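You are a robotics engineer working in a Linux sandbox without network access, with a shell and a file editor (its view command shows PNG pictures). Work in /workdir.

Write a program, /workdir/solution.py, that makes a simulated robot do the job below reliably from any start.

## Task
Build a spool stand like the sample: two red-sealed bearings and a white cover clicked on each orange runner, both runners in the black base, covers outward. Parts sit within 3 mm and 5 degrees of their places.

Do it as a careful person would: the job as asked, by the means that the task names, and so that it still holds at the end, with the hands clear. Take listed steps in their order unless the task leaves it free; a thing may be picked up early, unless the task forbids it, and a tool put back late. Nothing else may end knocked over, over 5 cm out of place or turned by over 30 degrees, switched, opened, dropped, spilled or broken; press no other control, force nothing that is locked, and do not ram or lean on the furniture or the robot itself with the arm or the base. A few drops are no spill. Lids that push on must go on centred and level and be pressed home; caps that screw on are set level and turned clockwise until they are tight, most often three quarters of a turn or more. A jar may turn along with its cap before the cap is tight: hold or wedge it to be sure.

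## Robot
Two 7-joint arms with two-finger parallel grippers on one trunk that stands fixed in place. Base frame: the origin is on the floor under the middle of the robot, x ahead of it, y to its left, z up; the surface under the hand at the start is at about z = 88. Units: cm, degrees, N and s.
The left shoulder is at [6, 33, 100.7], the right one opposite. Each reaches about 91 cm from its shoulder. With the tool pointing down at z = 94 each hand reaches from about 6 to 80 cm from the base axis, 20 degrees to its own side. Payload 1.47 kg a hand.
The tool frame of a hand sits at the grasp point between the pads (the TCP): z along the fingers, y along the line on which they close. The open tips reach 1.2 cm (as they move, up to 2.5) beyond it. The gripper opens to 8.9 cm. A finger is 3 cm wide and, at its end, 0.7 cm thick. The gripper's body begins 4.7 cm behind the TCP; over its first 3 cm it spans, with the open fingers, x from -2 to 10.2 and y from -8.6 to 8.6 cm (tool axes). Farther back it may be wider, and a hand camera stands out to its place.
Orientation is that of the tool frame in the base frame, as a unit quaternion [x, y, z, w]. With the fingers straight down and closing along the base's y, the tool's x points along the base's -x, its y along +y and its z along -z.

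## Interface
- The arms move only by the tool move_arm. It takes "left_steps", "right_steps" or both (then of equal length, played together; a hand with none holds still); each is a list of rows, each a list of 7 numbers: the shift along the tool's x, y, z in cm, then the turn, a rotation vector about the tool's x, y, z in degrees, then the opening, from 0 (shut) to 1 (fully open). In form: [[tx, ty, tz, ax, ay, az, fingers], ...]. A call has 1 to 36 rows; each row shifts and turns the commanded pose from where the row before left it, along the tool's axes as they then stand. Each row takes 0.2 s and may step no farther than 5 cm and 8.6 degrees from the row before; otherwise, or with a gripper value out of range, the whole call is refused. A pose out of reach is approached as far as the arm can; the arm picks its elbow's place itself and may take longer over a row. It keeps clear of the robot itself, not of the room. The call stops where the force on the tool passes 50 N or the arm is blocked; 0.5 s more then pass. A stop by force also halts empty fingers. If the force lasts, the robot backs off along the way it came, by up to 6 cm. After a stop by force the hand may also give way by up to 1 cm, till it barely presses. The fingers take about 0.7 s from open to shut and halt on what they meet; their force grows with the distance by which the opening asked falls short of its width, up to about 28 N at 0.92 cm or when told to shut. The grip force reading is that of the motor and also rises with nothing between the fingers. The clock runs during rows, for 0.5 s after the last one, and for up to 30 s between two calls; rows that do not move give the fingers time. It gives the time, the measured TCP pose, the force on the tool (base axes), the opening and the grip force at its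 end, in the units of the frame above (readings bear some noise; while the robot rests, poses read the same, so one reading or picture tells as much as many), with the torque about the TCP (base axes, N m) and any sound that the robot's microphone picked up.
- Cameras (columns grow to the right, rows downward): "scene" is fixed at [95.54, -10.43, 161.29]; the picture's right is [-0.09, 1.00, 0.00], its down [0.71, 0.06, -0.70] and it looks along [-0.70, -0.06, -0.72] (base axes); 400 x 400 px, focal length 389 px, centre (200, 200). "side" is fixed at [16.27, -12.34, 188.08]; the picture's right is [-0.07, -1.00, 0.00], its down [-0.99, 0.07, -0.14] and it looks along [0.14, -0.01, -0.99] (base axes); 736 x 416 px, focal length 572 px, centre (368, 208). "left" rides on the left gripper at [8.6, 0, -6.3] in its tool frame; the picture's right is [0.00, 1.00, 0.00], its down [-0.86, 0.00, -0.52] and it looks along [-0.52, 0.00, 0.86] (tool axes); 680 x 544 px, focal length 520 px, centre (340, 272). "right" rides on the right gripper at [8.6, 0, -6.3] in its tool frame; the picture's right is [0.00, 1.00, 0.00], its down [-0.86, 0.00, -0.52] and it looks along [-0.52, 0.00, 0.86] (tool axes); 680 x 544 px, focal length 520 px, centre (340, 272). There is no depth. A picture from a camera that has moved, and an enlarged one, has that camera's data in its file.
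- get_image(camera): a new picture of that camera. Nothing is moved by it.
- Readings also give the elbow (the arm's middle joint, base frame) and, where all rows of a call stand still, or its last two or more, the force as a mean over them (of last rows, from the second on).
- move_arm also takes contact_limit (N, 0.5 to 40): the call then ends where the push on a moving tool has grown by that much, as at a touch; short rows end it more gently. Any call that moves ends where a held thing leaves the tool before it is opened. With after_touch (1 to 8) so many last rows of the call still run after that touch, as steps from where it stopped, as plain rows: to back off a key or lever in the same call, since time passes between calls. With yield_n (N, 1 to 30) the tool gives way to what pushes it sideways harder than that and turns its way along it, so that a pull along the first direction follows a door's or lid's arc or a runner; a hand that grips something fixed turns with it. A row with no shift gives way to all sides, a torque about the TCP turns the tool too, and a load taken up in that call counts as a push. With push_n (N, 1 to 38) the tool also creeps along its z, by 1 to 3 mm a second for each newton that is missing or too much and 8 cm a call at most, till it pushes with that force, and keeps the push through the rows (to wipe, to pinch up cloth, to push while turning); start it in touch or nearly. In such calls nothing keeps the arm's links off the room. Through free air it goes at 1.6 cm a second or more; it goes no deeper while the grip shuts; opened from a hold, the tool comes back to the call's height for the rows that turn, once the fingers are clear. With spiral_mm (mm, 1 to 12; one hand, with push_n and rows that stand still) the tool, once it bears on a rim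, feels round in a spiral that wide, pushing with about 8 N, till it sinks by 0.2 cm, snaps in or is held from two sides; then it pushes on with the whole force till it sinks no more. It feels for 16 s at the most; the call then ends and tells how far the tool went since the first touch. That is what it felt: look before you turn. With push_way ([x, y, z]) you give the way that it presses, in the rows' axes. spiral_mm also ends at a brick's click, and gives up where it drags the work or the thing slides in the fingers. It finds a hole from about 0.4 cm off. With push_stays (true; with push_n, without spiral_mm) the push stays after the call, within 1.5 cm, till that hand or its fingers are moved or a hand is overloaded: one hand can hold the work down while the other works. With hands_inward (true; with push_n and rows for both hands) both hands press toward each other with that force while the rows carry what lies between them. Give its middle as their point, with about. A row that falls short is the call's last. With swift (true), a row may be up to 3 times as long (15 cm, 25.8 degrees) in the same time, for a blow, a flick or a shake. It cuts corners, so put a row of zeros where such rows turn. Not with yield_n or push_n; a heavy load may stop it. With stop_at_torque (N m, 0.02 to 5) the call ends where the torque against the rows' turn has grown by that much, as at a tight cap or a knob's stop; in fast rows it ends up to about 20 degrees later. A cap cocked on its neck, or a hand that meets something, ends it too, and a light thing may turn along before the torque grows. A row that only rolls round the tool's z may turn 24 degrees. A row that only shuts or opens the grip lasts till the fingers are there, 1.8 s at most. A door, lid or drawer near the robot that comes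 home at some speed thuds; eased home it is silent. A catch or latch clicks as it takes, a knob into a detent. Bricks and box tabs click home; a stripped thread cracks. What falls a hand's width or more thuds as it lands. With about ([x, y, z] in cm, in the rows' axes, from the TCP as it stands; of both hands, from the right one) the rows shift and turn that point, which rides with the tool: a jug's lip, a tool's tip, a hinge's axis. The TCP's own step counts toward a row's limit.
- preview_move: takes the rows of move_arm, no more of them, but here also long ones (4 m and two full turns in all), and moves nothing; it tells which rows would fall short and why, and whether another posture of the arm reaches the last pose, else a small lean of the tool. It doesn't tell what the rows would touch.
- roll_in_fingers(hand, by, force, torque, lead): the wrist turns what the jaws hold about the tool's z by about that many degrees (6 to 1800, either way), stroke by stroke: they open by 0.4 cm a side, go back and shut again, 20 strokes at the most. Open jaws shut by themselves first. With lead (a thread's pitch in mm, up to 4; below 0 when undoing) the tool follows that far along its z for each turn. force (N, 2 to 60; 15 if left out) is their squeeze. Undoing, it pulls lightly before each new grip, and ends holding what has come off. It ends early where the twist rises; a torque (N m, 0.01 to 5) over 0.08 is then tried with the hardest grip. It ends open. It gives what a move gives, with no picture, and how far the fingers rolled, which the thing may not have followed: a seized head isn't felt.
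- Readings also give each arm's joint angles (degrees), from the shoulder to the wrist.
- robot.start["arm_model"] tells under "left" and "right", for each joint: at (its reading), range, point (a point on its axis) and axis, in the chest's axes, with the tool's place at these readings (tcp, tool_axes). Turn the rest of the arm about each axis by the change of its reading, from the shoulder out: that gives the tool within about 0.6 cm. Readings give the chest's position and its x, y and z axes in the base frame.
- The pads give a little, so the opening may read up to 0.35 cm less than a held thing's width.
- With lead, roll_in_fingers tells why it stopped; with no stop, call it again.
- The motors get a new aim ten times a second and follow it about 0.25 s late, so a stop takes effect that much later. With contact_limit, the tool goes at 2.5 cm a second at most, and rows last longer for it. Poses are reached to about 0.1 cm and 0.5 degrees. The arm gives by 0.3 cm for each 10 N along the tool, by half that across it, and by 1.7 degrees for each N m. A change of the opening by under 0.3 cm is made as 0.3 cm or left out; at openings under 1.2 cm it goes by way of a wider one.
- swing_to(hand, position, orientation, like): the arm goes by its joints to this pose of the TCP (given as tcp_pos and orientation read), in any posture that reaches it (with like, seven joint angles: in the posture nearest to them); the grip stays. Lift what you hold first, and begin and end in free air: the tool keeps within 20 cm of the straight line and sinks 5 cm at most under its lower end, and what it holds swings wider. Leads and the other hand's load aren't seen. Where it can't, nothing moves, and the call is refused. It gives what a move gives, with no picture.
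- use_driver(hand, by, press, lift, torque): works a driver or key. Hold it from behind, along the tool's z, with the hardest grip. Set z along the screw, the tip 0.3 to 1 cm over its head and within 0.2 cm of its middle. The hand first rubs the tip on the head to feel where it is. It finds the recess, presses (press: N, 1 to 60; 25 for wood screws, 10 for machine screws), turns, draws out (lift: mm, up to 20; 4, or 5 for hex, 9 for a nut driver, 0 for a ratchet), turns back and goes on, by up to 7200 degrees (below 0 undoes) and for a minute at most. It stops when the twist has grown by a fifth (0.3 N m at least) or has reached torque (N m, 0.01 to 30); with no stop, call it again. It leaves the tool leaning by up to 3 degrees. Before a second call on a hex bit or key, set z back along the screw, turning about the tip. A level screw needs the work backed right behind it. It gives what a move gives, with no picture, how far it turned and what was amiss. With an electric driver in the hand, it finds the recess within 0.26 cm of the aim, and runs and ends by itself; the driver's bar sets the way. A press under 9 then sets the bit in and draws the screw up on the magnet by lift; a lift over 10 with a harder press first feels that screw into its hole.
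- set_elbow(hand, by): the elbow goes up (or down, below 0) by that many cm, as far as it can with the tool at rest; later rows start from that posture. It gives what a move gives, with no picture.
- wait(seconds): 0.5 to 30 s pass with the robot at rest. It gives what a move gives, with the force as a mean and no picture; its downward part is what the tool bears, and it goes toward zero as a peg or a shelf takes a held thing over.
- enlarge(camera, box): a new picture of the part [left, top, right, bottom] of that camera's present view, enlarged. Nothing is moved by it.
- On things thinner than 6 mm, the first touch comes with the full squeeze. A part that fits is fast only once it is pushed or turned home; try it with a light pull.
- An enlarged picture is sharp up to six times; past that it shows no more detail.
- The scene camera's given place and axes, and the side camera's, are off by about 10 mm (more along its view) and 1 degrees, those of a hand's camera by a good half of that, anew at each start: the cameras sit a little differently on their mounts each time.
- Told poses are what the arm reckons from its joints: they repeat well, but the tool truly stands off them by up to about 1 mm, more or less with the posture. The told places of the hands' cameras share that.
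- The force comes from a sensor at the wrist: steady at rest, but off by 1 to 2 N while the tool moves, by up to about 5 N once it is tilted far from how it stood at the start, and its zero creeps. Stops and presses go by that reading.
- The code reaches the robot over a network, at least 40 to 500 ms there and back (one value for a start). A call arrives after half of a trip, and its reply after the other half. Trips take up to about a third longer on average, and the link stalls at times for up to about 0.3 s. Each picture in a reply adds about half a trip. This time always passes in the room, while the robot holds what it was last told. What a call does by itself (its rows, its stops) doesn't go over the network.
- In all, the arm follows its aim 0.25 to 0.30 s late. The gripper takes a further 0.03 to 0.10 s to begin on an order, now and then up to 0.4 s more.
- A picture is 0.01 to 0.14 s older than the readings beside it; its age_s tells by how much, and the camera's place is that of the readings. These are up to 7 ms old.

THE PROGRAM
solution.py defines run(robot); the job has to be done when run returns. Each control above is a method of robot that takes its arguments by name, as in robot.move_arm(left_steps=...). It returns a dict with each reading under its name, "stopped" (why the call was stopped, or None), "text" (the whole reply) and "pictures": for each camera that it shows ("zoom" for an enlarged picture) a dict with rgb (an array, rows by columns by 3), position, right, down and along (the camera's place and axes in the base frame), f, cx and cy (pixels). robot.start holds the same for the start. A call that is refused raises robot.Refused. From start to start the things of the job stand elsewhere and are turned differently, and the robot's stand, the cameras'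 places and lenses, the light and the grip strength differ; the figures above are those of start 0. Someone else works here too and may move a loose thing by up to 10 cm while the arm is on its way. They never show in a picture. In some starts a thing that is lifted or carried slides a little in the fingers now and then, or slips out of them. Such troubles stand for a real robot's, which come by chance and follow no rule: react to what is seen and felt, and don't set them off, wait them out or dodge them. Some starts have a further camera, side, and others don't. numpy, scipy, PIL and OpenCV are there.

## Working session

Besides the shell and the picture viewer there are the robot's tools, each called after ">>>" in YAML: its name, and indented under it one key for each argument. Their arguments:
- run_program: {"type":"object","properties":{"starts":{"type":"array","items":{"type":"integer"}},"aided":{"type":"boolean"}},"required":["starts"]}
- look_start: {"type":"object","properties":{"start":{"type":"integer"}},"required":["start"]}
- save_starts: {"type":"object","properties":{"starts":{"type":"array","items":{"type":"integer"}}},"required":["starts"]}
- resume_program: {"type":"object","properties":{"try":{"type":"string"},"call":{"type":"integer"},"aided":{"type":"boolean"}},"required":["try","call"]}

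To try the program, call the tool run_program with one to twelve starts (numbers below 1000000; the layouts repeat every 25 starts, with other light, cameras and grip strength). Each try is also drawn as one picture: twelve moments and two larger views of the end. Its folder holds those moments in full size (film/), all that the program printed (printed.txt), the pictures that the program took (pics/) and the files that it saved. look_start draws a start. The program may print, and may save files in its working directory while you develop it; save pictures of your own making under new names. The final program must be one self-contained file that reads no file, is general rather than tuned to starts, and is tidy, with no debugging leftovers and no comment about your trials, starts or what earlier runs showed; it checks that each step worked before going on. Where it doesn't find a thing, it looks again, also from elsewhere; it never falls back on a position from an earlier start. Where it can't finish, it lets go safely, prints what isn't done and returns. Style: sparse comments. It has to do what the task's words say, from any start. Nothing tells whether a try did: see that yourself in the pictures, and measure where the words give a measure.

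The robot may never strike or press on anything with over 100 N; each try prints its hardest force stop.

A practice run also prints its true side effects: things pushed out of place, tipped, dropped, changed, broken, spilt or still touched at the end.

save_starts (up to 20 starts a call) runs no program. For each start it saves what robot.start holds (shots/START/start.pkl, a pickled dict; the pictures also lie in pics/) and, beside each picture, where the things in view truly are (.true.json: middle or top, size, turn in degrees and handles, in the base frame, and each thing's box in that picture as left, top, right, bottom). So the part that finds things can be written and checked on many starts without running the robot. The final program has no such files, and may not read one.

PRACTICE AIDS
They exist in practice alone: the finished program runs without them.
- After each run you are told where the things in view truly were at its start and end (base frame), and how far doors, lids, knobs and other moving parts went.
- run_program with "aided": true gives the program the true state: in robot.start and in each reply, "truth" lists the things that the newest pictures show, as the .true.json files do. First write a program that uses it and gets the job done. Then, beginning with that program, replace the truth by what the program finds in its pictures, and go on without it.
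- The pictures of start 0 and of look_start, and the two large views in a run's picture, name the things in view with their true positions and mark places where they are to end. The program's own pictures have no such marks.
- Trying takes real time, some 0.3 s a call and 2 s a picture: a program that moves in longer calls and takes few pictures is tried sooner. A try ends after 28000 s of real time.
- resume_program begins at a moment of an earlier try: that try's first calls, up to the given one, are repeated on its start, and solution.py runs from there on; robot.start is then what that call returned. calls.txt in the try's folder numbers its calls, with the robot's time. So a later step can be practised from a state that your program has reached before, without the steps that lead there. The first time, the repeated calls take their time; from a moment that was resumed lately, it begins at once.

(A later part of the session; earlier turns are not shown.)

```bash
cd /workdir && cat src/e_job.py
```

```text
# ---------------------------------------------------------------- the job

NEEDED = {'runner': 2, 'cover': 2, 'bearing': 4, 'base': 1}
CAMERA = np.array([8.6, 0.0, -6.3])
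CAMERA_LEAN = 31.0
CRUISE = 16.0
IN_HAND = (0.5, 0.1, 0.3, 1, 6, 1)
UNCALIBRATED = (3, 3, 1, 1, 1, 30)
BLOCKED = 10.0


class Workshop:
    """Looking, travelling, picking up and putting down."""

    def __init__(self, robot):
        self.link = Link(robot)
        self.arms = [Arm(self.link, side) for side in ('left', 'right')]
        self.parts, self.floor, self.reserved = [], Floorplan(), []
        self.surveys = [(arm, robot.start['pictures'][arm.side], arm.fingers) for arm in self.arms]

    def other(self, arm):
        return self.arms[arm is self.arms[0]]

    def all(self, kind):
        return [part for part in self.parts if part.kind == kind]

    def relief(self, *without, extra=()):
        return Relief(self.floor, [p.shape.at(p.pose) for p in self.parts if p not in without] + list(extra))

    # -- travelling

    def parking(self, arm):
        return shift(30, arm.chain.shoulder[1] + 2 * arm.sign, TABLE + 26) @ turn(z=180) @ DOWN

    def park(self, arm):
        if norm((self.parking(arm) - arm.aim)[:3, 3]) > 2:
            self.travel(arm, self.parking(arm), alone=False)

    def travel(self, arm, goal, alone=True, settle=0):
        """Up, across and down to the goal, no higher than what stands in the way demands."""
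        if alone:
            self.park(self.other(arm))
        first, last = self.route(arm, goal, (6, 8, 10, 13, CRUISE))
        if arm.better_posture(self.legs(arm, first, last, goal)) is not None:
            first, last = self.route(arm, goal, (13, CRUISE))
        if norm(first - arm.aim) > 0.2:
            arm.move(first)
        joints = arm.better_posture(self.legs(arm, first, last, goal))
        if joints is not None:
            arm.swing(first, joints)
        if norm(last - goal) < 0.7:
            return arm.move(goal, settle=settle)
        arm.move(last)
        arm.approach(goal, settle=settle)

    def route(self, arm, goal, heights):
        """The two ends of the lowest free crossing."""
        if self.floor.edge is None:
            return arm.aim, goal
        relief = self.relief(arm.load)
        carried = apply(arm.hold, arm.load.shape.points) if arm.load else np.zeros((0, 3))
        for height in heights:
            first, last = (self.lifted(arm, pose, TABLE + height) for pose in (arm.aim, goal))
            if relief.passable(arm.way_to(last, 2, first), arm.opening, carried):
                break
        return first, last

    def legs(self, arm, first, last, goal):
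        """The way to the goal, and on down to the work that usually follows."""
        work = raised(goal, -min(goal[2, 3] - TABLE - 3, 9) * (goal[2, 3] < TABLE + CRUISE))
        return arm.way_to(last, 4, first) + straight_way(last, work, 4)[1:]

    def lifted(self, arm, pose, height):
        """The pose at no less than this height, drawn in where the arm would not reach it."""
        pose = raised(pose, max(height - pose[2, 3], 0))
        inward = (arm.chain.shoulder - pose[:3, 3])[:2]
        while arm.chain.slack(pose) < 0.8:
            pose = shift(*(0.5 * inward / norm(inward))) @ pose
        return pose

    def effort(self, arm, tool, opening, relief, approach=4.0):
        """The cost of working at this pose: strain of the arm and nearness to other things."""
        above = tool @ shift(z=-approach)
        if min(arm.chain.slack(tool), arm.chain.slack(above)) < 1:
            return np.inf
        return max(relief.crowding(tool, opening), relief.crowding(above, opening)) + arm.chain.strain(tool)

    # -- looking

    def view(self, arm, box=None, of_load=False):
        if box is None:
            picture = self.link('get_image', camera=arm.side)['pictures'][arm.side]
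        else:
            picture = self.link('enlarge', camera=arm.side, box=box)['pictures']['zoom']
        blockers = arm.fingers + self.other(arm).fingers
        if arm.load and not of_load:
            blockers += arm.load.shape.at(arm.pose @ arm.hold).plain()
        view = View(picture, arm.correction, blockers, arm.wood)
        view.picture, arm.wood = picture, view.wood
        return view

    def overhead(self, x, y, lean=0):
        """The hand's pose that has its camera high over this place, looking down."""
        return shift(x, y, TABLE + 42) @ turn(y=-lean - CAMERA_LEAN) @ turn(z=180) @ DOWN @ shift(*-CAMERA)

    def survey(self, arm, places):
        for x, y, lean in places:
            self.travel(arm, self.lifted(arm, self.overhead(x, y, lean), 0), settle=2)
            self.surveys.append((arm, self.view(arm).picture, arm.fingers))

    def take_stock(self, freedom):
        """Finds the parts, and the room between them, in the survey pictures."""
        self.floor, sightings = Floorplan(), []
        for arm, picture, fingers in self.surveys:
            view = View(picture, arm.correction, fingers)
            fits = detect_loose(view, arm.table, freedom)
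            self.floor.carve(view, [fit for _, fit in fits], arm.table)
            sightings += [(fit.score * np.sqrt(fit.count), Part(kind, self.resting(fit.pose))) for kind, fit in fits]
        self.parts = []
        for _, part in sorted(sightings, key=lambda sighting: -sighting[0]):
            fresh = all(norm(part.centre - known.centre) > 2.1 for known in self.parts)
            if fresh and len(self.all(part.kind)) < NEEDED[part.kind]:
                self.parts.append(part)
        return len(self.parts) == sum(NEEDED.values())

    def resting(self, pose):
        return shift(*pose[:2, 3], TABLE) @ turn(z=heading(pose[:3, 0]))

    def explore(self):
        self.take_stock(UNCALIBRATED)
        edge, self.floor.edge = self.floor.edge or 35.0, None
        self.park(self.arms[0])
        for arm, y in zip(self.arms[::-1], (-25, 10)):
            self.survey(arm, [(max(edge + 11, 36), y, 0), (min(edge + 26, 70), y, 0)])
        if not self.take_stock(UNCALIBRATED):
            for arm, ys in zip(self.arms, ((24, -2), (-12, -34))):
                self.survey(arm, [(self.floor.edge + 18, y, lean) for y in ys for lean in (-10, 15)])
            self.take_stock(UNCALIBRATED)
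        for arm in self.arms:
            self.calibrate(arm)
        if not self.take_stock(ON_TABLE):
            raise Trouble('not all parts were found')

    def feel_table(self, arm, near):
        relief = self.relief()
        spots = [near[:2] + step for step in itertools.product(range(-15, 16, 3), repeat=2)]
        tools = [(0.1 * norm(spot - near[:2]) + max(5 - relief.room(spot), 0),
                  shift(*spot, TABLE + tip_reach(1.5)) @ turn(z=heading(spot - arm.chain.shoulder[:2]) + 180) @ DOWN)
                 for spot in spots]
        tool, _ = cheapest((cost, lambda tool=tool: self.effort(arm, tool, 1.5, relief), tool) for cost, tool in tools)
        arm.set_opening(1.5)
        self.travel(arm, raised(tool, 1.2))
        if arm.move(raised(tool, -1.2), pace=0.1, touch=3)['stopped']:
            arm.table = arm.pose[2, 3] - tip_reach(arm.opening) + 0.03 * arm.read('wrist_force')[2]
        arm.back_off(4)
        arm.set_opening(FULL_OPENING)

    def calibrate(self, arm):
        """Works out how the hand's camera sits on its mount, by circling a part."""
        middle = np.array([self.floor.edge + 12, 12 * arm.sign - 4])
        targets = sorted(self.all('runner') + self.all('cover'), key=lambda part: norm(part.centre[:2] - middle))
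        self.feel_table(arm, middle)
        for target in targets[:3]:
            outward, views = heading(target.centre - arm.chain.shoulder), []
            for yaw, height, offset in ((-125, 13, (2, 2)), (-60, 16, (1, -3)), (0, 11.5, (2, 0)),
                                        (60, 13, (4, 2)), (125, 16, (3, -2))):
                tool = shift(*target.centre[:2], TABLE + height) @ turn(z=outward + 180 + yaw) @ DOWN
                self.travel(arm, self.lifted(arm, tool @ shift(*-np.array(offset)), 0), settle=3)
                views.append(self.view(arm))
            if self.solve_camera(arm, views):
                return
        raise Trouble(f'the {arm.side} camera could not be calibrated')

    def solve_camera(self, arm, views):
        for freedom in (UNCALIBRATED, (1, 1, 0.2, 0.2, 0.2, 10)):
            groups = []
            for view in views:
                view.pose = view.told @ arm.correction
                for _, fit in detect_loose(view, arm.table, freedom):
                    group = next((g for g in groups if norm((g[0].pose - fit.pose)[:2, 3]) < 2.1), None)
                    groups.append([fit]) if group is None else group.append(fit)
            groups = [group for group in groups if len(group) > 1]
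            if max(map(len, groups), default=0) < 4:
                return False
            arm.correction, miss = camera_correction(groups, arm.table)
        return miss < 1.8

    def look_pose(self, arm, tool, part):
        """A pose, turned like `tool`, from which the part is seen past the fingers and what they hold."""
        relief = self.relief(arm.load)
        wide = arm.load is not None and arm.load.kind != 'bearing'
        aside = (8.5 if part.kind == 'base' else 7.0) if wide else 0
        depth = 13.0 if part.kind == 'base' else 7.5 if part.kind == 'bearing' and not arm.load else 11.0
        ahead = -1.5 if wide else 1.2
        centred = frame(tool[:3, :3], part.centre)
        options = [(abs(x) / 2 + (z - depth) / 3 + abs(abs(y) - aside) / 2, centred @ shift(-ahead - x, -y, -z))
                   for x in (0, -2, 2) for y in ((-aside, aside) if wide else (0, -3, 3))
                   for z in (depth, depth + 3)]
        pose, cost = cheapest((first, lambda p=pose: self.effort(arm, p, arm.opening, relief, 0), pose)
                              for first, pose in options)
        return self.lifted(arm, options[0][1], 0) if pose is None else pose

    def sight(self, arm, view, part):
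        """Updates the part's pose from the picture; False if it is not in it."""
        freedom = ANYHOW if part.fallen else ON_TABLE
        fits = [] if part.lost else [best_fit(view, part.shape, [part.pose], part.limited(freedom), search=part.search)]
        if not (fits and fits[0].convincing(0.5)):
            others = [other for other in self.parts if other not in (part, arm.load) and not other.lost]
            known = [other.shape.at(other.pose) for other in others if set(other.colours) & set(part.colours)]
            fits = [fit for rest in part.rests for fit in detect(view, part, arm.table, freedom, rest, known)
                    if self.may_be(part, fit.pose, others)]
        if fits:
            part.pose, part.lost = max(fits, key=lambda fit: fit.score).pose, False
        return bool(fits)

    def may_be(self, part, pose, others):
        """Rules out the sample, and other parts of the same kind."""
        centre = apply(pose, SHAPES[part.kind].centre)
        twins = [other.centre for other in others if other.kind == part.kind]
        twins += [apply(other.pose @ SEATS[seat], SHAPES[part.kind].centre)
                  for other in others for seat, item in other.mounted.items() if item.kind == part.kind]
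        return self.floor.height(centre) < 3 and all(norm(centre - twin) > 1.5 for twin in twins)

    def inspect(self, arm, tool, part):
        """Measures the part from close by; returns the picture, or None if the part had moved."""
        before = part.pose
        self.travel(arm, self.look_pose(arm, tool, part), settle=2)
        view = self.view(arm)
        if not self.sight(arm, view, part):
            part.lost = True
            self.search(arm, part)
            return None
        moved = inv(before) @ part.pose
        return view if norm(moved[:3, 3]) < 1.5 and (part.kind == 'bearing' or norm(rotvec(moved)) < 10) else None

    def search(self, arm, part):
        x, y = part.centre[:2]
        for dx, dy, lean in ((0, 0, 0), (-6, 10, 0), (6, -10, 0), (-8, 0, 20), (8, 14, 0), (-10, -14, 0)):
            place = np.clip(x + dx, 34, self.floor.edge + 32), np.clip(y + dy, -32, 32)
            self.travel(arm, self.lifted(arm, raised(self.overhead(*place, lean), -6), 0), settle=2)
            if self.sight(arm, self.view(arm), part):
                return
        part.fallen = True
        raise Trouble(f'a {part.kind} cannot be found')

    def measure_hold(self, arm):
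        """Measures where the held part sits in the fingers."""
        part = arm.load
        small = part.kind == 'bearing'
        view = self.view(arm, [215, 330, 465, 530] if small else None, of_load=True)
        tool = arm.pose
        guess = tool @ arm.hold
        freedom = part.limited(IN_HAND)
        fit = best_fit(view, part.shape, [guess], freedom, tool[:3, :3], 0.15 if small else 0.4)
        if fit.score < 0.7:
            guesses = [tool @ shift(x, 0, z) @ arm.hold for x in (-0.8, -0.4, 0, 0.4, 0.8) for z in (0, 0.4)]
            wider = best_fit(view, part.shape, guesses, 2 * freedom, tool[:3, :3], 0.25 if small else 0.8)
            fit = max(fit, wider, key=Fit.merit)
        if fit.score < 0.45:
            raise Trouble(f'the {part.kind} cannot be made out in the fingers')
        arm.hold, part.pose = inv(tool) @ fit.pose, fit.pose

    # -- picking up and putting down

    def pick(self, arm, part, grip):
        arm.set_opening(max(grip.opening, 0 if part.kind == 'bearing' else 6))
        if not self.inspect(arm, part.pose @ grip.tool, part):
            raise Trouble(f'a {part.kind} has moved')
        arm.set_opening(grip.opening)
        tool = part.pose @ grip.tool
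        arm.move(tool @ shift(z=-5))
        arm.approach(tool, settle=1)
        arm.take(part, inv(grip.tool), grip.width)
        arm.move(self.lifted(arm, arm.aim, arm.aim[2, 3] + 2.5), pace=1.2)

    def put_down(self, arm, pose, measured=True):
        part = arm.load
        self.travel(arm, raised(pose, 2.5) @ inv(arm.hold), settle=2)
        if measured:
            self.measure_hold(arm)
            arm.move(raised(pose, 1.2) @ inv(arm.hold))
        arm.move(raised(pose, -0.4) @ inv(arm.hold), pace=0.2, touch=3)
        arm.release()
        part.pose, part.fallen = pose, False
        arm.back_off(4)

    def put_aside(self, arm):
        """Lays what the hand holds on the nearest free spot."""
        part = arm.load
        level_hand = frame(turn(z=heading(arm.pose[:3, 0]) + 180)[:3, :3] @ DOWN[:3, :3], arm.pose[:3, 3])
        face = (level_hand @ arm.hold)[2, 2]
        upright = abs(face) < 0.7
        lying = turn(z=heading(part.pose[:3, 0])) @ turn(x=50 if upright else 0 if face > 0 else 180)
        part.pose = shift(*part.centre[:2], arm.table - apply(lying, part.shape.points)[:, 2].min()) @ lying
        relief = self.relief(part, extra=self.reserved)

        def effort(pose):
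            return self.effort(arm, pose @ inv(arm.hold), arm.opening + 1, relief)

        options = [(norm((pose - part.pose)[:3, 3]) / 10 + max(self.floor.edge + 10 - pose[0, 3], 0) / 3, pose)
                   for pose in relief.free_poses(part, 2.5 if upright else 1.5, range(0, 360, 45))]
        pose, _ = cheapest((cost, lambda pose=pose: effort(pose), pose) for cost, pose in options)
        if pose is None:
            raise Trouble(f'there is no room for the {part.kind}')
        self.put_down(arm, pose, measured=False)
        part.lost = part.fallen = True

    def takes(self, arm, part, leans=(0,)):
        """The grips with which this hand can take the part, each with its cost, best first."""
        relief = self.relief(part)
        costed = [(grip.cost + self.effort(arm, part.pose @ grip.tool, grip.opening, relief), grip)
                  for grip in grips_for(part, leans)]
        return sorted((take for take in costed if take[0] < BLOCKED), key=lambda take: take[0])

    def any_takes(self, part):
        """Like `takes`, for both hands, leaning the hand as far as is needed to reach the part."""
        found = []
        for arm in self.arms:
            for lean in (0, 12, 22, 32, 42):
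                takes = self.takes(arm, part, {lean, -lean})
                found += [(cost, arm, grip) for cost, grip in takes[:4]]
                if takes:
                    break
        return found

    def best_move(self, part, takes, near, suits, enough=np.inf):
        """The best free pose to carry the part to: within reach of the arms in `near`, and as it `suits`."""
        relief = self.relief(part, extra=self.reserved)
        lying = inv(part.pose)

        def estimate(pose):
            centre = apply(pose, SHAPES[part.kind].centre)
            stretch = sum(max(norm((centre - arm.chain.shoulder)[:2]) - 61, 0) for arm in near)
            to_edge = max(self.floor.edge + 9 - centre[0], 0)
            return norm(centre - part.centre) / 25 + abs(heading((pose @ lying)[:3, 0])) / 250 + stretch / 4 + to_edge / 8

        def carry(pose):
            return min(((cost + self.effort(arm, pose @ grip.tool, grip.opening, relief), arm, grip)
                        for cost, arm, grip in takes), key=lambda way: way[0])

        def rest(pose):
            cost = suits(pose, relief)
            return cost if cost == np.inf else cost + carry(pose)[0]

        yaws = range(0, 360, 90 if part.kind == 'bearing' else 30)
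        pose, cost = cheapest(((estimate(pose), lambda pose=pose: rest(pose), pose)
                               for pose in relief.free_poses(part, 1.5, yaws)), enough) if takes else (None, np.inf)
        return None if pose is None or carry(pose)[0] > BLOCKED + 2 else (*carry(pose)[1:], pose)

    def relocate(self, part, near, suits, enough=np.inf):
        move = self.best_move(part, self.any_takes(part), near, suits, enough)
        if move:
            arm, grip, pose = move
            self.pick(arm, part, grip)
            self.put_down(arm, pose)
        return bool(move)

    def drag(self, arm, part, goal):
        """Slides a part that is too far off to grip by pressing on it with the shut fingers."""
        relief = self.relief(part)
        top = apply(part.pose, SHAPES[part.kind].centre * (1, 1, 2))
        outward = heading(top - arm.chain.shoulder)
        leaning = [shift(*top) @ turn(z=outward + 180) @ DOWN @ turn(y=lean) @ shift(1.5, 0, -tip_reach(0))
                   for lean in range(15, 56, 5)]
        tool = next((tool for tool in leaning if self.effort(arm, tool, 0.0, relief) < BLOCKED), None)
        if tool is None:
            raise Trouble(f'the {part.kind} is out of reach')
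        arm.set_opening(0)
        local = inv(part.pose) @ tool
        if not self.inspect(arm, tool, part):
            raise Trouble(f'the {part.kind} has moved')
        tool = part.pose @ local
        self.travel(arm, raised(tool, 1.5))
        arm.move(raised(tool, -0.5), pace=0.15, touch=3)
        way = (goal - part.pose)[:2, 3]
        arm.move(shift(*way, -0.25) @ arm.aim, pace=0.6)
        arm.move(raised(arm.aim, 4))
        part.pose = shift(*way) @ part.pose
        self.search(arm, part)
```

```bash
cd /workdir && cat src/f_build.py src/z_dev.py build.sh lg.sh sub.py
```

```text
ENGAGEMENT = {'bearing': PEG_TOP - BEARING_SEAT, 'cover': PEG_TOP - COVER_SEAT, 'runner': TONGUE}
NUDGES = ((0, 0), (0, 0), (0.09, 0), (-0.09, 0), (0, 0.09), (0, -0.09))
EXTRA_CARRY = 3.0
SEAT_NAMES = {'bearing': 'axle', 'cover': 'cover', 'runner': 'slot'}
SEATED = (0.2, 0.2, 0.2, 2, 2, 2)


def seat_tools(seat):
    """Poses of the hand, in the runner's frame, that bring a bearing or the cover to its seat."""
    if seat == 'cover':
        return [shift(0, WIDTH / 2, COVER_SEAT + 0.15 + tip_reach(WIDTH)) @ turn(z=flip) @ DOWN for flip in (0, 180)]
    side = np.sign(SEATS[seat][0, 3])
    return [raised(SEATS[seat], 0.12 + tip_reach(2 * BEARING_RADIUS)) @ turn(z=side * slant + flip) @ DOWN
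            for slant in (22, 40) for flip in (0, 180)]


class Builder(Workshop):
    """The steps of the assembly."""

    @property
    def base(self):
        return self.all('base')[0]

    @property
    def taker(self):
        """The hand that sets the runners into the base."""
        return min(self.arms, key=lambda arm: norm(self.base.centre - arm.chain.shoulder))

    def empty_seats(self, runner):
        return [seat for seat in ('axle 1', 'axle 2', 'cover') if seat not in runner.mounted]

    def seat_effort(self, arm, pose, seat, relief):
        opening = 4.8 if seat == 'cover' else 3.2
        return min(self.effort(arm, pose @ tool, opening, relief) for tool in seat_tools(seat))

    def end_grips(self, runner):
        return list(grips_across(runner, (-4.2, 4.2), (0,)))

    # -- where the work is done

    def place_runner(self, runner):
        """Carries a runner to a better spot if that saves trouble later."""
        giver, ends = self.other(self.taker), self.end_grips(runner)
        stock = {kind: sorted(self.all(kind), key=lambda part: norm(part.centre - runner.centre))
                 for kind in ('bearing', 'cover')}
        hands = {}
        for seat in self.empty_seats(runner):
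            item = stock['cover' if seat == 'cover' else 'bearing'].pop(0)
            hands[seat] = [arm for arm in self.arms if self.takes(arm, item)] or self.arms

        def suits(pose, relief):
            cost = min(EXTRA_CARRY, *(self.effort(giver, pose @ grip.tool, grip.opening, relief) for grip in ends))
            for seat, able in hands.items():
                cost += min(self.seat_effort(arm, pose, seat, relief) + EXTRA_CARRY * (arm not in able)
                            for arm in self.arms)
            return cost

        in_the_way = self.reserved and Relief(self.floor, self.reserved).room(apply(runner.pose, runner.shape.points)).min() < 0.5
        staying = suits(runner.pose, self.relief(runner)) + 2 * EXTRA_CARRY * bool(in_the_way)
        return staying > EXTRA_CARRY and self.relocate(runner, self.arms, suits, staying - 1.0)

    def slot_effort(self, arm, pose, slot, relief):
        return min(self.effort(arm, pose @ SEATS[slot] @ upright_grip(0, flip), 3.4, relief) for flip in (0, 180))

    def base_effort(self, pose, relief):
        return max(self.slot_effort(self.taker, pose, slot, relief) for slot in ('slot 1', 'slot 2'))

    def base_lanes(self):
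        """Poses within reach to which the base could be slid, each with the shape that it would sweep."""
        base, shoulder = self.base, self.taker.chain.shoulder
        for swerve in (0, -20, 20, -40, 40):
            step = apply(turn(z=heading(shoulder - base.centre) + swerve), (1, 0, 0))
            for distance in range(2, 32):
                if norm((base.centre + distance * step - shoulder)[:2]) < 64:
                    goal = shift(*(distance * step)) @ base.pose
                    swept = np.vstack([apply(pose, SHAPES['base'].points) for pose in (base.pose, goal)])
                    yield goal, Shape([('black', swept)])
                    break

    def place_base(self):
        base = self.base
        if self.relocate(base, [self.taker], self.base_effort, BLOCKED):
            return
        relief = self.relief(base)

        def room(lane):
            hull = cv2.convexHull(np.float32(lane[1].points[:, :2]))[:, 0]
            return min(relief.room(along_curve(hull, hull, 0.5)[0]).min(), 1.5)

        goal, _ = max(self.base_lanes(), key=room)
        self.drag(self.taker, base, goal)

    # -- mounting

    def mount(self, arm, holder, seat, spin=0):
        """Lowers the held part onto its seat, and lets go once it is down."""
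        part = arm.load
        engagement = ENGAGEMENT[part.kind]

        def tool(above, nudge=(0, 0)):
            return raised(holder.pose @ shift(*nudge) @ SEATS[seat] @ turn(z=spin), above) @ inv(arm.hold)

        for nudge in NUDGES:
            if not self.inspect(arm, tool(0), holder):
                if self.effort(arm, tool(0), arm.opening + 0.8, self.relief(holder, part)) > BLOCKED:
                    raise Trouble(f'the {holder.kind} has moved out of reach')
                continue
            self.measure_hold(arm)
            self.travel(arm, tool(engagement + 0.9), settle=2)
            self.measure_hold(arm)
            arm.move_exactly(tool(engagement + 0.2, nudge))
            arm.move(tool(-0.5, nudge), pace=0.15, touch=8)
            gap = (arm.pose - tool(0))[2, 3]
            print('  gap', round(gap, 3))
            if -0.3 < gap < engagement - 0.27:
                break
            arm.move(raised(arm.aim, 2.5))
        else:
            raise Trouble(f'the {part.kind} does not go onto its seat')
        if part.kind == 'runner' or gap > 0.2:
            arm.move(raised(arm.aim, -1.2), pace=0.15, touch=18)
        arm.release(0.7)
        self.attach(holder, seat, part)
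        arm.move(raised(arm.aim, 4.5))

    def attach(self, holder, seat, item):
        self.parts.remove(item)
        holder.mounted[seat] = item

    def detach(self, holder, seat):
        item = holder.mounted.pop(seat)
        item.pose, item.fallen = holder.pose @ SEATS[seat], True
        self.parts.append(item)
        return item

    def sits(self, view, holder, seat, item):
        """Whether the picture shows the item on this seat."""
        around = Part(holder.kind)
        around.mounted = {name: other for name, other in holder.mounted.items() if name != seat}
        place, blockers = holder.pose @ SEATS[seat], view.blockers
        view.blockers += around.shape.at(holder.pose)
        fit = best_fit(view, item.shape, [place], item.limited(SEATED), search=0.25)
        view.blockers, off = blockers, inv(place) @ fit.pose
        return fit.score > 0.5 and norm(apply(off, item.shape.centre) - item.shape.centre) < 0.3 and norm(rotvec(off)) < 5

    def confirm(self, arm, holder, seat):
        for _ in range(2):
            view = self.inspect(arm, arm.aim, holder)
            if view and self.sits(view, holder, seat, holder.mounted[seat]):
                return
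        item = self.detach(holder, seat)
        item.lost = True
        raise Trouble(f'a {item.kind} does not sit where it should')

    def fit_out(self, runner, seat):
        """Puts a bearing or a cover on the runner, or brings one a step nearer to that."""
        relief = self.relief(runner)
        efforts = {arm: self.seat_effort(arm, runner.pose, seat, relief) for arm in self.arms}
        items = self.all('cover' if seat == 'cover' else 'bearing')
        options = []
        for arm, item in itertools.product([arm for arm in self.arms if efforts[arm] < BLOCKED], items):
            swap = 0.5 * (norm((self.parking(arm) - arm.aim)[:3, 3]) < 2)
            for cost, grip in self.takes(arm, item)[:4]:
                cost += swap + norm(item.centre - runner.centre) / 30
                if seat == 'cover':
                    cost += self.effort(arm, runner.pose @ SEATS[seat] @ grip.tool, grip.opening, relief)
                else:
                    cost += efforts[arm]
                options.append((cost, arm, item, grip))
        cost, arm, item, grip = min(options, key=lambda option: option[0], default=(np.inf, None, None, None))
        if cost > BLOCKED:
            return self.bring_near(min(self.arms, key=efforts.get), items, runner)
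        self.pick(arm, item, grip)
        self.seat_item(arm, runner, seat)

    def bring_near(self, arm, items, runner):
        def suits(pose, relief):
            return min(self.effort(arm, pose @ grip.tool, grip.opening, relief) for grip in grips)

        for item in sorted(items, key=lambda item: norm(item.centre - runner.centre)):
            grips = grips_for(item)[::4] if item.kind == 'bearing' else grips_for(item)[:2]
            if self.relocate(item, [arm], suits):
                return
        raise Trouble(f'no {items[0].kind} can be brought to the runner')

    def seat_item(self, arm, runner, seat):
        item, spin = arm.load, 0
        if item.kind == 'bearing':
            relief = self.relief(runner, item)
            tool = min(seat_tools(seat), key=lambda tool: self.effort(arm, runner.pose @ tool, 3.2, relief))
            spin = heading(tool[:3, 0]) - heading(inv(arm.hold)[:3, 0])
        snaps = self.link.snaps
        self.mount(arm, runner, seat, spin)
        if item.kind == 'cover':
            runner.fastened = self.link.snaps > snaps
        self.confirm(arm, runner, seat)

    def click_cover(self, runner):
        """Presses on the cover's rib with the shut fingers until it snaps."""
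        relief, snaps = self.relief(runner), self.link.snaps
        tools = [shift(0, 2.15, THICKNESS + tip_reach(0)) @ turn(z=yaw) @ DOWN for yaw in (0, 180, 90, -90)]
        arm, tool = min(itertools.product(self.arms, tools), key=lambda way: (
            self.effort(way[0], runner.pose @ way[1], 0.0, relief) + norm(runner.pose @ way[1] - way[0].aim) / 20))
        if norm((runner.pose @ tool - arm.aim)[:3, 3]) > 16 and not self.inspect(arm, runner.pose @ tool, runner):
            return
        tool = runner.pose @ tool
        arm.set_opening(0)
        self.travel(arm, raised(tool, 1.0))
        for force in (28, 40):
            arm.move(raised(tool, -2.2), pace=0.15, touch=force)
            gap = (arm.pose - tool)[2, 3]
            print('  pressed', force, round(gap, 3))
            arm.move(raised(arm.aim, 0.6))
            if self.link.snaps > snaps:
                break
        arm.move(raised(tool, 3))
        runner.fastened = self.link.snaps > snaps or abs(gap + 0.1) < 0.12
        if not runner.fastened:
            self.detach(runner, 'cover')
            raise Trouble('a cover does not snap on')
        self.inspect(arm, arm.aim, runner)

    # -- standing a runner up

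    def meeting_poses(self, runner, giver):
        """Poses of the runner in the air, rolled so that each hand leans to its own side."""
        relief = self.relief(runner)
        edge_up = np.array([0, -giver.sign, 1]) / np.sqrt(2)
        face_up = np.sign(runner.pose[2, 2]) * np.array([0, giver.sign, 1]) / np.sqrt(2)
        rolled = frame(np.column_stack([np.cross(edge_up, face_up), edge_up, face_up]))
        for x, y in itertools.product(np.arange(max(self.floor.edge + 10, 42), 64, 4), range(-16, 13, 4)):
            for swing in (0, -25, 25, -45, 45):
                cost = abs(swing) / 60 + abs(y + 2) / 20 + abs(x - 52) / 25 + max(7 - relief.room((x, y)), 0) / 5
                yield cost, shift(x, y, TABLE + 7.5) @ turn(z=swing) @ rolled

    def stand_up(self, runner):
        base, taker = self.base, self.taker
        giver = self.other(taker)
        if self.base_effort(base.pose, self.relief(base)) > 2 * EXTRA_CARRY:
            return self.place_base()
        relief, ends = self.relief(runner), self.end_grips(runner)
        meetings = list(self.meeting_poses(runner, giver))
        options = []
        for grip, slot, flip in itertools.product(ends, [s for s in ('slot 1', 'slot 2') if s not in base.mounted], (0, 180)):
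            upright = upright_grip(-0.7 * np.sign(grip.tool[0, 3]), flip)
            cost = (self.effort(giver, runner.pose @ grip.tool, grip.opening, relief)
                    + self.effort(taker, base.pose @ SEATS[slot] @ upright, 3.4, self.relief(runner, base)))

            def rest(pose, grip=grip, upright=upright):
                return self.effort(giver, pose @ grip.tool, grip.opening, relief) + self.effort(taker, pose @ upright, 4.5, relief)

            if cost < BLOCKED:
                pose, more = cheapest(((first, lambda pose=pose: rest(pose), pose) for first, pose in meetings), BLOCKED, 120)
                if pose is not None:
                    options.append((cost + more, grip, slot, upright, pose))
        if not options:
            def suits(pose, relief):
                return max(min(self.effort(giver, pose @ grip.tool, grip.opening, relief) for grip in ends[i::2]) for i in (0, 1))

            if not self.relocate(runner, [giver], suits):
                raise Trouble('the runner cannot be handed over')
            return
        _, grip, slot, upright, meeting = min(options, key=lambda option: option[0])
        self.pick(giver, runner, grip)
        self.hand_over(giver, taker, meeting, upright, THICKNESS)
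        self.mount(taker, base, slot)
        self.confirm(taker, base, slot)

    def hand_over(self, giver, taker, meeting, grip, width):
        part = giver.load
        self.measure_hold(giver)
        self.travel(giver, meeting @ inv(giver.hold), settle=2)
        self.measure_hold(giver)
        taker.set_opening(width + 2.0)
        self.travel(taker, part.pose @ grip @ shift(z=-8), alone=False, settle=2)
        try:
            self.measure_hold(giver)
            fit = best_fit(self.view(taker), part.shape, [part.pose], (0.3, 0.3, 0.3, 0.5, 0.5, 0.5), search=0.5)
            tool = (fit.pose if fit.score > 0.5 else part.pose) @ grip
            taker.move(tool @ shift(z=-4.5))
            taker.approach(tool, settle=1)
            taker.take(part, inv(grip), width)
        except Trouble:
            taker.back_off(8)
            raise
        giver.release(1.6)
        giver.back_off(8)
        self.park(giver)
        self.measure_hold(taker)

    # -- the whole

    def find(self, part):
        """Looks for a part that is not where it was: on the seats near by, then on the table."""
        arm = min(self.arms, key=lambda arm: norm(part.centre - arm.chain.shoulder))
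        arm.set_opening(FULL_OPENING)
        for holder in self.all('base' if part.kind == 'runner' else 'runner') if part.fallen else []:
            seats = [seat for seat in SEATS if seat.startswith(SEAT_NAMES.get(part.kind, ())) and seat not in holder.mounted
                     and norm((apply(holder.pose @ SEATS[seat], part.shape.centre) - part.centre)[:2]) < 3]
            if seats and not holder.lost:
                tool = shift(*holder.centre) @ turn(z=heading(holder.centre - arm.chain.shoulder) + 180) @ DOWN
                self.travel(arm, self.look_pose(arm, tool, holder), settle=2)
                view = self.view(arm)
                for seat in seats:
                    if self.sits(view, holder, seat, part):
                        part.lost = False
                        return self.attach(holder, seat, part)
        self.search(arm, part)

    def next_step(self):
        for arm in self.arms:
            if arm.load:
                return self.put_aside(arm)
        for part in self.parts:
            if part.lost:
                return self.find(part)
        runners = sorted(self.all('runner'), key=lambda runner: (-len(runner.mounted), runner.centre[0]))
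        for runner in runners:
            if self.empty_seats(runner):
                if runner.mounted or not self.place_runner(runner):
                    self.fit_out(runner, self.empty_seats(runner)[0])
                return
            if not runner.fastened:
                return self.click_cover(runner)
        self.reserved = []
        self.stand_up(runners[0])

    def build(self):
        self.explore()
        if self.base_effort(self.base.pose, self.relief(self.base)) == np.inf:
            self.reserved = [next(self.base_lanes())[1]]
        troubles = []
        for _ in range(80):
            if not self.all('runner'):
                break
            try:
                self.next_step()
            except Trouble as trouble:
                print('Trouble:', trouble)
                troubles.append(str(trouble)[:30])
                if len(troubles) > 7 or troubles.count(troubles[-1]) > 2:
                    raise
        for arm in self.arms:
            self.park(arm)


def run(robot):
    try:
        Builder(robot).build()
        print('Done')
    except Trouble as trouble:
        print('Not finished:', trouble)


# ---- development hooks
import pickle, time, sys, traceback
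np.set_printoptions(suppress=True, precision=2, linewidth=200)
_log = open('log.txt', 'w'); _views = []; _fits = []; _print = print
def print(*a):
    _print(*a, file=_log, flush=True)
    if str(a[0]).startswith(('Trouble', 'Not', 'Done')): _print(*a)
def _f(T): return f"({T[0,3]:.2f},{T[1,3]:.2f},{T[2,3]:.2f} y{heading(T[:3,0]):.1f} t{angle_between(T[:3,2],UP):.1f})"
def _d(a):
    if isinstance(a, Arm): return a.side[0].upper()
    if isinstance(a, Part): return a.kind + _f(a.pose)
    if isinstance(a, Grip): return f'grip(w{a.width:.2f} lean{a.lean} x{a.tool[0,3]:.1f})'
    if isinstance(a, np.ndarray) and a.shape == (4, 4): return _f(a)
    return a if isinstance(a, str) else ''
_call = Link.__call__; _n = [0]
def _c(self, control, **k):
    r = _call(self, control, **k); _n[0] += 1
    if control in ('move_arm', 'swing_to', 'set_elbow'):
        for h in ('left', 'right'):
            if h + '_steps' in k or k.get('hand') == h:
                ex = {a: v for a, v in r.items() if not a.startswith(('left', 'right', 'chest', 'stopped')) and a not in ('text', 'pictures', 'truth', 'time')}
                st = r['stopped'] or ''
                st = 'TOUCH' if 'as much as was asked' in st else st[:130]
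                T = frame(Rotation.from_quat(r[h+'_orientation']).as_matrix(), r[h+'_tcp_pos']); j = r[h+'_joint angles']
                print(f"      #{_n[0]} {r['time']} {control[:5]} {h[0]} {_f(T)} F{r[h+'_wrist_force']} w{r[h+'_grip_width']} j7={j[6]:.0f} e{r[h+'_elbow'][1]:.0f},{r[h+'_elbow'][2]:.0f}", k.get('contact_limit', ''), st, ex or '')
                if not r['stopped'] and any(w in r['text'] for w in ('short', 'commanded')): print('      TEXT', r['text'][:400].replace('\n', ' | '))
    if 'truth' in r and r['truth'] and control in ('get_image',): _truth[0] = r['truth']
    return r
_truth = [None]
Link.__call__ = _c
def _wrap(cls, name):
    fn = getattr(cls, name)
    def w(self, *a, **k):
        print('>', name, *[_d(x) for x in a]); out = fn(self, *a, **k)
        if name in ('calibrate',): print('  cam', a[0].correction[:3, 3], rotvec(a[0].correction), 'table', round(a[0].table, 3))
        if name == 'take_stock': print('  edge', self.floor.edge, *[_d(p) for p in self.parts]); cv2.imwrite('floor.png', np.uint8(np.minimum(self.relief().heights * 16, 255))[::-1, ::-1])
        return out
    setattr(cls, name, w)
for _m in 'take_stock calibrate pick put_down drag search mount click_cover find put_aside hand_over place_base stand_up bring_near'.split():
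    if hasattr(Builder, _m): _wrap(Builder, _m)
_view = Workshop.view
def _v(self, arm, *a, **k):
    v = _view(self, arm, *a, **k); v.n = _n[0]; return v
Workshop.view = _v
_best = best_fit
def best_fit(view, shape, guesses, *a, **k):
    fit = _best(view, shape, guesses, *a, **k); who = sys._getframe(1).f_code.co_name
    if who != 'detect' and hasattr(view, 'n'):
        d = inv(guesses[0]) @ fit.pose
        print(f'    fit#{view.n} {who} {_f(fit.pose)} d{d[:3,3]}{rotvec(d)} s{fit.score:.2f} n{fit.count}')
        im = cv2.cvtColor(np.asarray(view.picture['rgb'], np.uint8), cv2.COLOR_RGB2BGR)
        for u in view.project(apply(fit.pose, visible_edges(view, shape, fit.pose)[0])): cv2.circle(im, tuple(int(x) for x in np.rint(u)), 1, (255, 0, 0), -1)
        if fit.count:
            for u in fit.targets: cv2.circle(im, tuple(int(x) for x in np.rint(u)), 1, (0, 255, 0), -1)
        cv2.imwrite(f'fit{view.n:04d}.jpg', im, [1, 88])
        _fits.append(dict(n=view.n, who=who, pic={**view.picture, 'rgb': cv2.imencode('.png', np.asarray(view.picture['rgb'], np.uint8))[1]}, pose=view.pose, wood=view.wood, blockers=(view.blockers.solids,), shape=(shape.solids, shape.marks), guesses=guesses, a=a, k=k, out=fit.pose))
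    return fit
def _judge(truth):
    T = truth['things'] if isinstance(truth, dict) else truth
    by = lambda n: [t for t in T if t['name'] == n]
    if not by('stand base'): return _print('JUDGE no base')
    b = by('stand base')[0]; B = inv(shift(*b['centre'][:2], 88) @ turn(z=b['yaw'])); out = []
    for n, want in (('runner', (0, 2.05, 2.77)), ('runner cover', (0, 3.1, 3.34)), ('red-sealed bearing', (4.215, 2.15, 4.45))):
        out.append([round(float(norm(abs(apply(B, t['centre'])) - want)), 2) for t in by(n)])
    _print('JUDGE', out)
_run = run
def run(robot):
    try:
        _run(robot)
        r = robot.get_image(camera='scene')
        if 'truth' in r: _judge(r['truth'])
    except Exception: print('Not: crash', traceback.format_exc()[-900:])
    finally: pickle.dump(_fits[-60:], open('fits.pkl', 'wb')); _print('calls', _n[0], 'cpu', round(time.process_time()))
#!/bin/bash
cd /workdir
if [ "$1" = final ]; then cat src/[a-y]_*.py > solution.py; else cat src/[a-z]_*.py > solution.py; fi
python3 -m py_compile solution.py
#!/bin/bash
# lg.sh run pattern before after [occurrence]
f=$(ls -d /workdir/runs/$1*/ | tail -1)log.txt
n=$(grep -n -- "$2" $f | sed -n "${5:-1}p" | cut -d: -f1)
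sed -n "$((n>$3?n-$3:1)),$((n+$4))p" $f | sed 's/move_ //; s/  */ /g; s/; the commanded.*//; s/ F\[[-0-1., ]*\]//' | cut -c1-${W:-160}
def sub(f,a,b,n=1):
    f='/workdir/src/'+[x for x in __import__('os').listdir('/workdir/src') if x.startswith(f)][0]
    s=open(f).read(); assert a in s,(f,a); open(f,'w').write(s.replace(a,b,n))
```

```bash
cd /workdir; ls runs; ./lg.sh 013_start1 "Trouble" 45 5 1
```

```text
build.sh [final] ; dev run writes runs/X/log.txt, fitNNNN.jpg, floor.png, fits.pkl; dv.py = offline import; t4.py detector regression; mont.py out cols scale files
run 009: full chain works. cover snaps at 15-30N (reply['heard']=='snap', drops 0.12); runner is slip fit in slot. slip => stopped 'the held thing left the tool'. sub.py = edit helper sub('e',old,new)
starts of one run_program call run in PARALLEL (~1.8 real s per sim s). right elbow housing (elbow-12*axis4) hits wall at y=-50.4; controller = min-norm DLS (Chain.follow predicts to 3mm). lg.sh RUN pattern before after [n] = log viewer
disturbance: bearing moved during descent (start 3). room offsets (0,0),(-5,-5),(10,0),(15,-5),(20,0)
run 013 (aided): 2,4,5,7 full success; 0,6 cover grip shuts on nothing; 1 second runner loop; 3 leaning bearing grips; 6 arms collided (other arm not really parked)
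003_start0
004_start2
005_start8
006_start0
006_start1
006_start10
006_start16
006_start21
006_start5
007_start2
008_start2
009_start2
010_start0
010_start2
010_start3
010_start4
011_start4
012_start3
013_start0
013_start1
013_start2
013_start3
013_start4
013_start5
013_start6
013_start7
 fit#264 measure_hold (53.83,-3.94,95.61 y-156.8 t45.3) d[0.12 0.01 0.2 ][ 0.38 -2.11 0.11] s0.66 n129
 fit#264 measure_hold (53.83,-3.95,95.63 y-156.8 t45.4) d[-0.68 0.02 0.21][ 0.48 -2.24 0.28] s0.65 n124
 #265 485.4 r (29.98,-34.97,114.08 y-0.2 t179.8) F[0.4, 0.0, -0.6] w4.67 j7=-34 e-15,123 
 #266 490.7 r (56.25,-10.74,104.71 y-156.6 t135.0) F[0.7, 0.1, -0.3] w4.67 j7=145 e-18,120 
 fit#267 measure_hold (53.84,-3.91,95.61 y-157.2 t45.2) d[-0. -0.02 0.01][-0.05 -0.23 -0.25] s0.67 n126
 fit#267 measure_hold (53.83,-3.93,95.66 y-157.0 t45.5) d[-0.79 0.02 0.05][ 0.23 -0.45 0.25] s0.66 n128
 fit#268 hand_over (54.01,-4.15,95.66 y-155.9 t45.2) d[-0.06 0.24 -0.17][0.05 1.57 0.19] s0.81 n187
 #269 495.2 r (55.37,-8.75,102.28 y-156.0 t135.3) F[0.4, -0.2, -0.2] w4.67 j7=142 e-16,120 
 #270 497.9 r (54.06,-5.82,99.09 y-156.1 t135.4) F[0.3, -0.2, -0.3] w4.67 j7=141 e-14,119 7 
 #271 503.6 r (54.06,-5.83,99.11 y-156.0 t135.0) F[0.0, 0.5, 1.2] w2.72 j7=141 e-14,119 
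 #272 504.6 l (57.76,-1.83,98.79 y24.5 t135.1) F[0.3, 0.3, 0.4] w5.6 j7=9 e28,129 
 #273 506.4 l (55.42,3.32,104.39 y24.5 t135.1) F[0.4, 0.1, 0.4] w5.6 j7=13 e31,130 
 #274 509.7 l (30.01,34.97,114.13 y0.1 t179.7) F[-0.1, -0.7, -0.2] w5.6 j7=8 e39,125 
 fit#275 measure_hold (54.00,-4.10,95.52 y-155.2 t45.2) d[ 0.01 -0.01 0.01][-0.01 0.59 0.72] s0.79 n123
> mount R base(67.04,-10.65,88.05 y-150.8 t0.0) slot 2
 #276 516.3 r (62.65,-3.39,101.80 y28.6 t179.4) F[0.3, 0.1, -1.1] w2.72 j7=-23 e-14,116 
 fit#277 sight (67.01,-10.69,88.01 y-150.8 t0.0) d[ 0.04 0.02 -0.04][ 0. 0. -0.] s0.73 n441
> search R base(67.04,-10.65,88.05 y-150.8 t0.0)
 #278 521.5 r (62.86,-10.63,114.20 y0.2 t148.9) F[0.2, 0.0, -1.3] w2.72 j7=-11 e-9,118 
 #280 523.6 r (56.91,-0.62,114.17 y-0.1 t149.0) F[0.5, 0.0, -1.2] w2.72 j7=0 e-8,116 
 #282 526.4 r (62.58,-3.41,101.76 y28.8 t179.4) F[0.4, -0.3, -1.2] w2.72 j7=-23 e-14,115 
 fit#283 sight (67.03,-10.70,88.01 y-150.9 t0.0) d[-0.08 0.05 0.05][ 0. 0. -0.12] s0.74 n442
> search R base(66.93,-10.69,87.97 y-150.7 t0.0)
 #284 532.3 r (62.75,-10.72,114.21 y-0.3 t149.0) F[0.1, 0.0, -1.4] w2.72 j7=-11 e-9,118 
 #286 534.5 r (56.83,-0.65,114.09 y-0.3 t149.0) F[0.1, -0.2, -1.1] w2.72 j7=0 e-8,116 
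 #288 537.2 r (62.55,-3.43,101.78 y28.8 t179.4) F[0.4, 0.3, -1.1] w2.72 j7=-23 e-14,116 
 fit#289 sight (67.05,-10.72,88.00 y-150.8 t0.0) d[-0.08 0.04 0.02][ 0. 0. -0.09] s0.74 n444
> search R base(66.95,-10.72,87.97 y-150.7 t0.0)
 #290 542.3 r (62.86,-10.74,114.14 y-0.1 t149.0) F[0.2, -0.2, -1.3] w2.72 j7=-11 e-10,118 
 #292 544.5 r (56.82,-0.71,114.16 y0.2 t149.0) F[0.3, -0.2, -1.3] w2.72 j7=1 e-8,116 
 #294 547.3 r (62.63,-3.39,101.71 y28.7 t179.3) F[0.2, 0.0, -1.1] w2.72 j7=-23 e-14,115 
 fit#295 sight (67.01,-10.67,88.00 y-150.8 t0.0) d[-0.07 0.03 0.03][ 0. 0. -0.09] s0.73 n440
> search R base(66.94,-10.68,87.97 y-150.7 t0.0)
 #296 552.6 r (62.86,-10.68,114.18 y0.1 t149.1) F[0.1, -0.3, -1.4] w2.72 j7=-11 e-10,118 
 #298 554.7 r (56.80,-0.66,114.12 y0.3 t149.1) w2.72 j7=0 e-8,116 
 #300 557.5 r (62.60,-3.44,101.74 y28.7 t179.5) F[0.5, 0.0, -1.2] w2.72 j7=-23 e-14,116 
 fit#301 sight (67.01,-10.71,88.02 y-150.8 t0.0) d[-0.04 0.04 0.05][ 0. 0. -0.13] s0.74 n445
> search R base(66.96,-10.69,87.97 y-150.7 t0.0)
 #302 562.6 r (62.75,-10.75,114.15 y-0.2 t148.8) F[0.2, -0.2, -1.3] w2.72 j7=-10 e-10,118 
 #304 564.8 r (56.82,-0.69,114.25 y-0.2 t148.8) F[0.1, -0.2, -1.4] w2.72 j7=1 e-8,116 
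 #306 567.6 r (62.50,-3.38,101.71 y28.8 t179.2) w2.72 j7=-23 e-14,116 
 fit#307 sight (67.02,-10.69,88.00 y-150.8 t0.0) d[-0.08 0.03 0.03][ 0. 0. -0.11] s0.73 n438
> search R base(66.94,-10.70,87.97 y-150.7 t0.0)
 #308 573.2 r (62.91,-10.74,114.14 y0.1 t149.1) w2.72 j7=-11 e-10,119 
 #310 575.6 r (56.80,-0.65,114.17 y-0.3 t149.0) F[-0.1, -0.5, -1.5] w2.72 j7=1 e-8,117 
Trouble: the runner does not go onto its seat
> put_aside R
> put_down R (56.97,-0.00,88.82 y90.4 t50.0)
 #312 580.8 swing r (56.79,-0.69,114.14 y-0.3 t149.0) F[0.0, -0.3, -1.2] w2.72 j7=35 e-23,129 
 #313 583.9 r (55.73,0.64,101.00 y89.7 t140.1) F[0.0, -0.5, -1.4] w2.72 j7=-28 e-24,129 
 #314 587.6 r (55.78,0.69,94.92 y89.6 t139.9) F[-0.2, 0.0, -1.0] w2.72 j7=-26 e-21,128 7 
```

```bash
cd /workdir && grep -n "^>\|Trouble\|Not" runs/013_start3/log.txt | cut -c1-170 | tail -60
```

```text
1:> take_stock 
11:> take_stock 
13:> calibrate L
26:> calibrate R
40:> take_stock 
42:> pick R bearing(48.94,-12.21,88.00 y0.0 t0.0) grip(w2.20 lean0 x0.0)
50:> mount R runner(55.08,0.35,88.00 y179.6 t0.0) axle 1 
66:> pick R bearing(53.05,13.12,88.00 y0.0 t0.0) grip(w2.20 lean0 x0.0)
74:> mount R runner(55.32,0.51,88.05 y179.1 t0.0) axle 2 
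89:> pick R cover(60.91,-22.96,88.00 y-90.2 t0.0) grip(w3.68 lean0 x-0.0)
92:Trouble: swing_to was refused: it found no way there; nothing moved
93:> pick R cover(60.91,-22.96,88.00 y-90.2 t0.0) grip(w3.68 lean0 x-0.0)
103:> mount R runner(55.26,0.52,87.99 y179.4 t0.0) cover 
119:> click_cover runner(55.36,0.49,88.10 y179.1 t0.0)
128:> pick L runner(64.22,10.36,88.00 y-108.6 t0.0) grip(w4.83 lean0 x-0.0)
140:> put_down L (49.80,8.40,88.00 y-108.6 t0.0)
149:> pick R bearing(55.86,-27.36,88.00 y0.0 t0.0) grip(w2.20 lean0 x0.0)
158:> mount R runner(49.80,8.40,88.00 y-108.6 t0.0) axle 1 
173:> bring_near R  runner(49.78,8.61,87.99 y-109.5 t0.0)
174:> pick R bearing(76.43,-20.02,88.00 y0.0 t0.0) grip(w2.20 lean12 x0.2)
182:Trouble: the fingers shut to 0.9 cm on a bearing of 2.2 cm
183:> bring_near R  runner(49.78,8.61,87.99 y-109.5 t0.0)
184:> pick R bearing(76.54,-20.06,88.02 y0.0 t0.0) grip(w2.20 lean12 x0.2)
193:> put_down R (65.00,-20.00,88.02 y0.0 t0.0)
202:> pick R bearing(65.00,-20.00,88.02 y0.0 t0.0) grip(w2.20 lean0 x0.0)
210:> mount R runner(49.78,8.61,87.99 y-109.5 t0.0) axle 2 
213:Trouble: a bearing slipped out of the right hand
214:> find bearing(54.53,0.38,88.00 y58.5 t0.0)
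216:> search L bearing(54.53,0.38,88.00 y58.5 t0.0)
219:> bring_near R  runner(49.78,8.61,87.99 y-109.5 t0.0)
220:> pick R bearing(57.03,-4.86,87.76 y0.0 t0.9) grip(w2.20 lean-12 x-0.0)
229:Trouble: the fingers shut to 0.9 cm on a bearing of 2.2 cm
230:> bring_near R  runner(49.78,8.61,87.99 y-109.5 t0.0)
231:> pick R bearing(57.17,-4.68,87.98 y-0.0 t0.7) grip(w2.20 lean-12 x-0.0)
236:> search R bearing(57.17,-4.68,87.98 y-0.0 t0.7)
238:Trouble: a bearing has moved
239:> bring_near R  runner(49.78,8.61,87.99 y-109.5 t0.0)
240:> pick R bearing(57.98,-4.72,87.68 y0.0 t0.0) grip(w2.20 lean-12 x-0.0)
247:Trouble: the fingers shut to 1.0 cm on a bearing of 2.2 cm
248:> bring_near R  runner(49.78,8.61,87.99 y-109.5 t0.0)
249:> pick R bearing(58.11,-4.76,87.97 y0.0 t0.5) grip(w2.20 lean-12 x-0.0)
254:> search R bearing(58.11,-4.76,87.97 y0.0 t0.5)
256:Trouble: a bearing has moved
257:> pick R bearing(59.12,-4.86,87.65 y0.0 t0.1) grip(w2.20 lean0 x-0.0)
264:> mount R runner(49.78,8.61,87.99 y-109.5 t0.0) axle 2 
270:Trouble: a bearing slipped out of the right hand
271:Not finished: a bearing slipped out of the right hand
```

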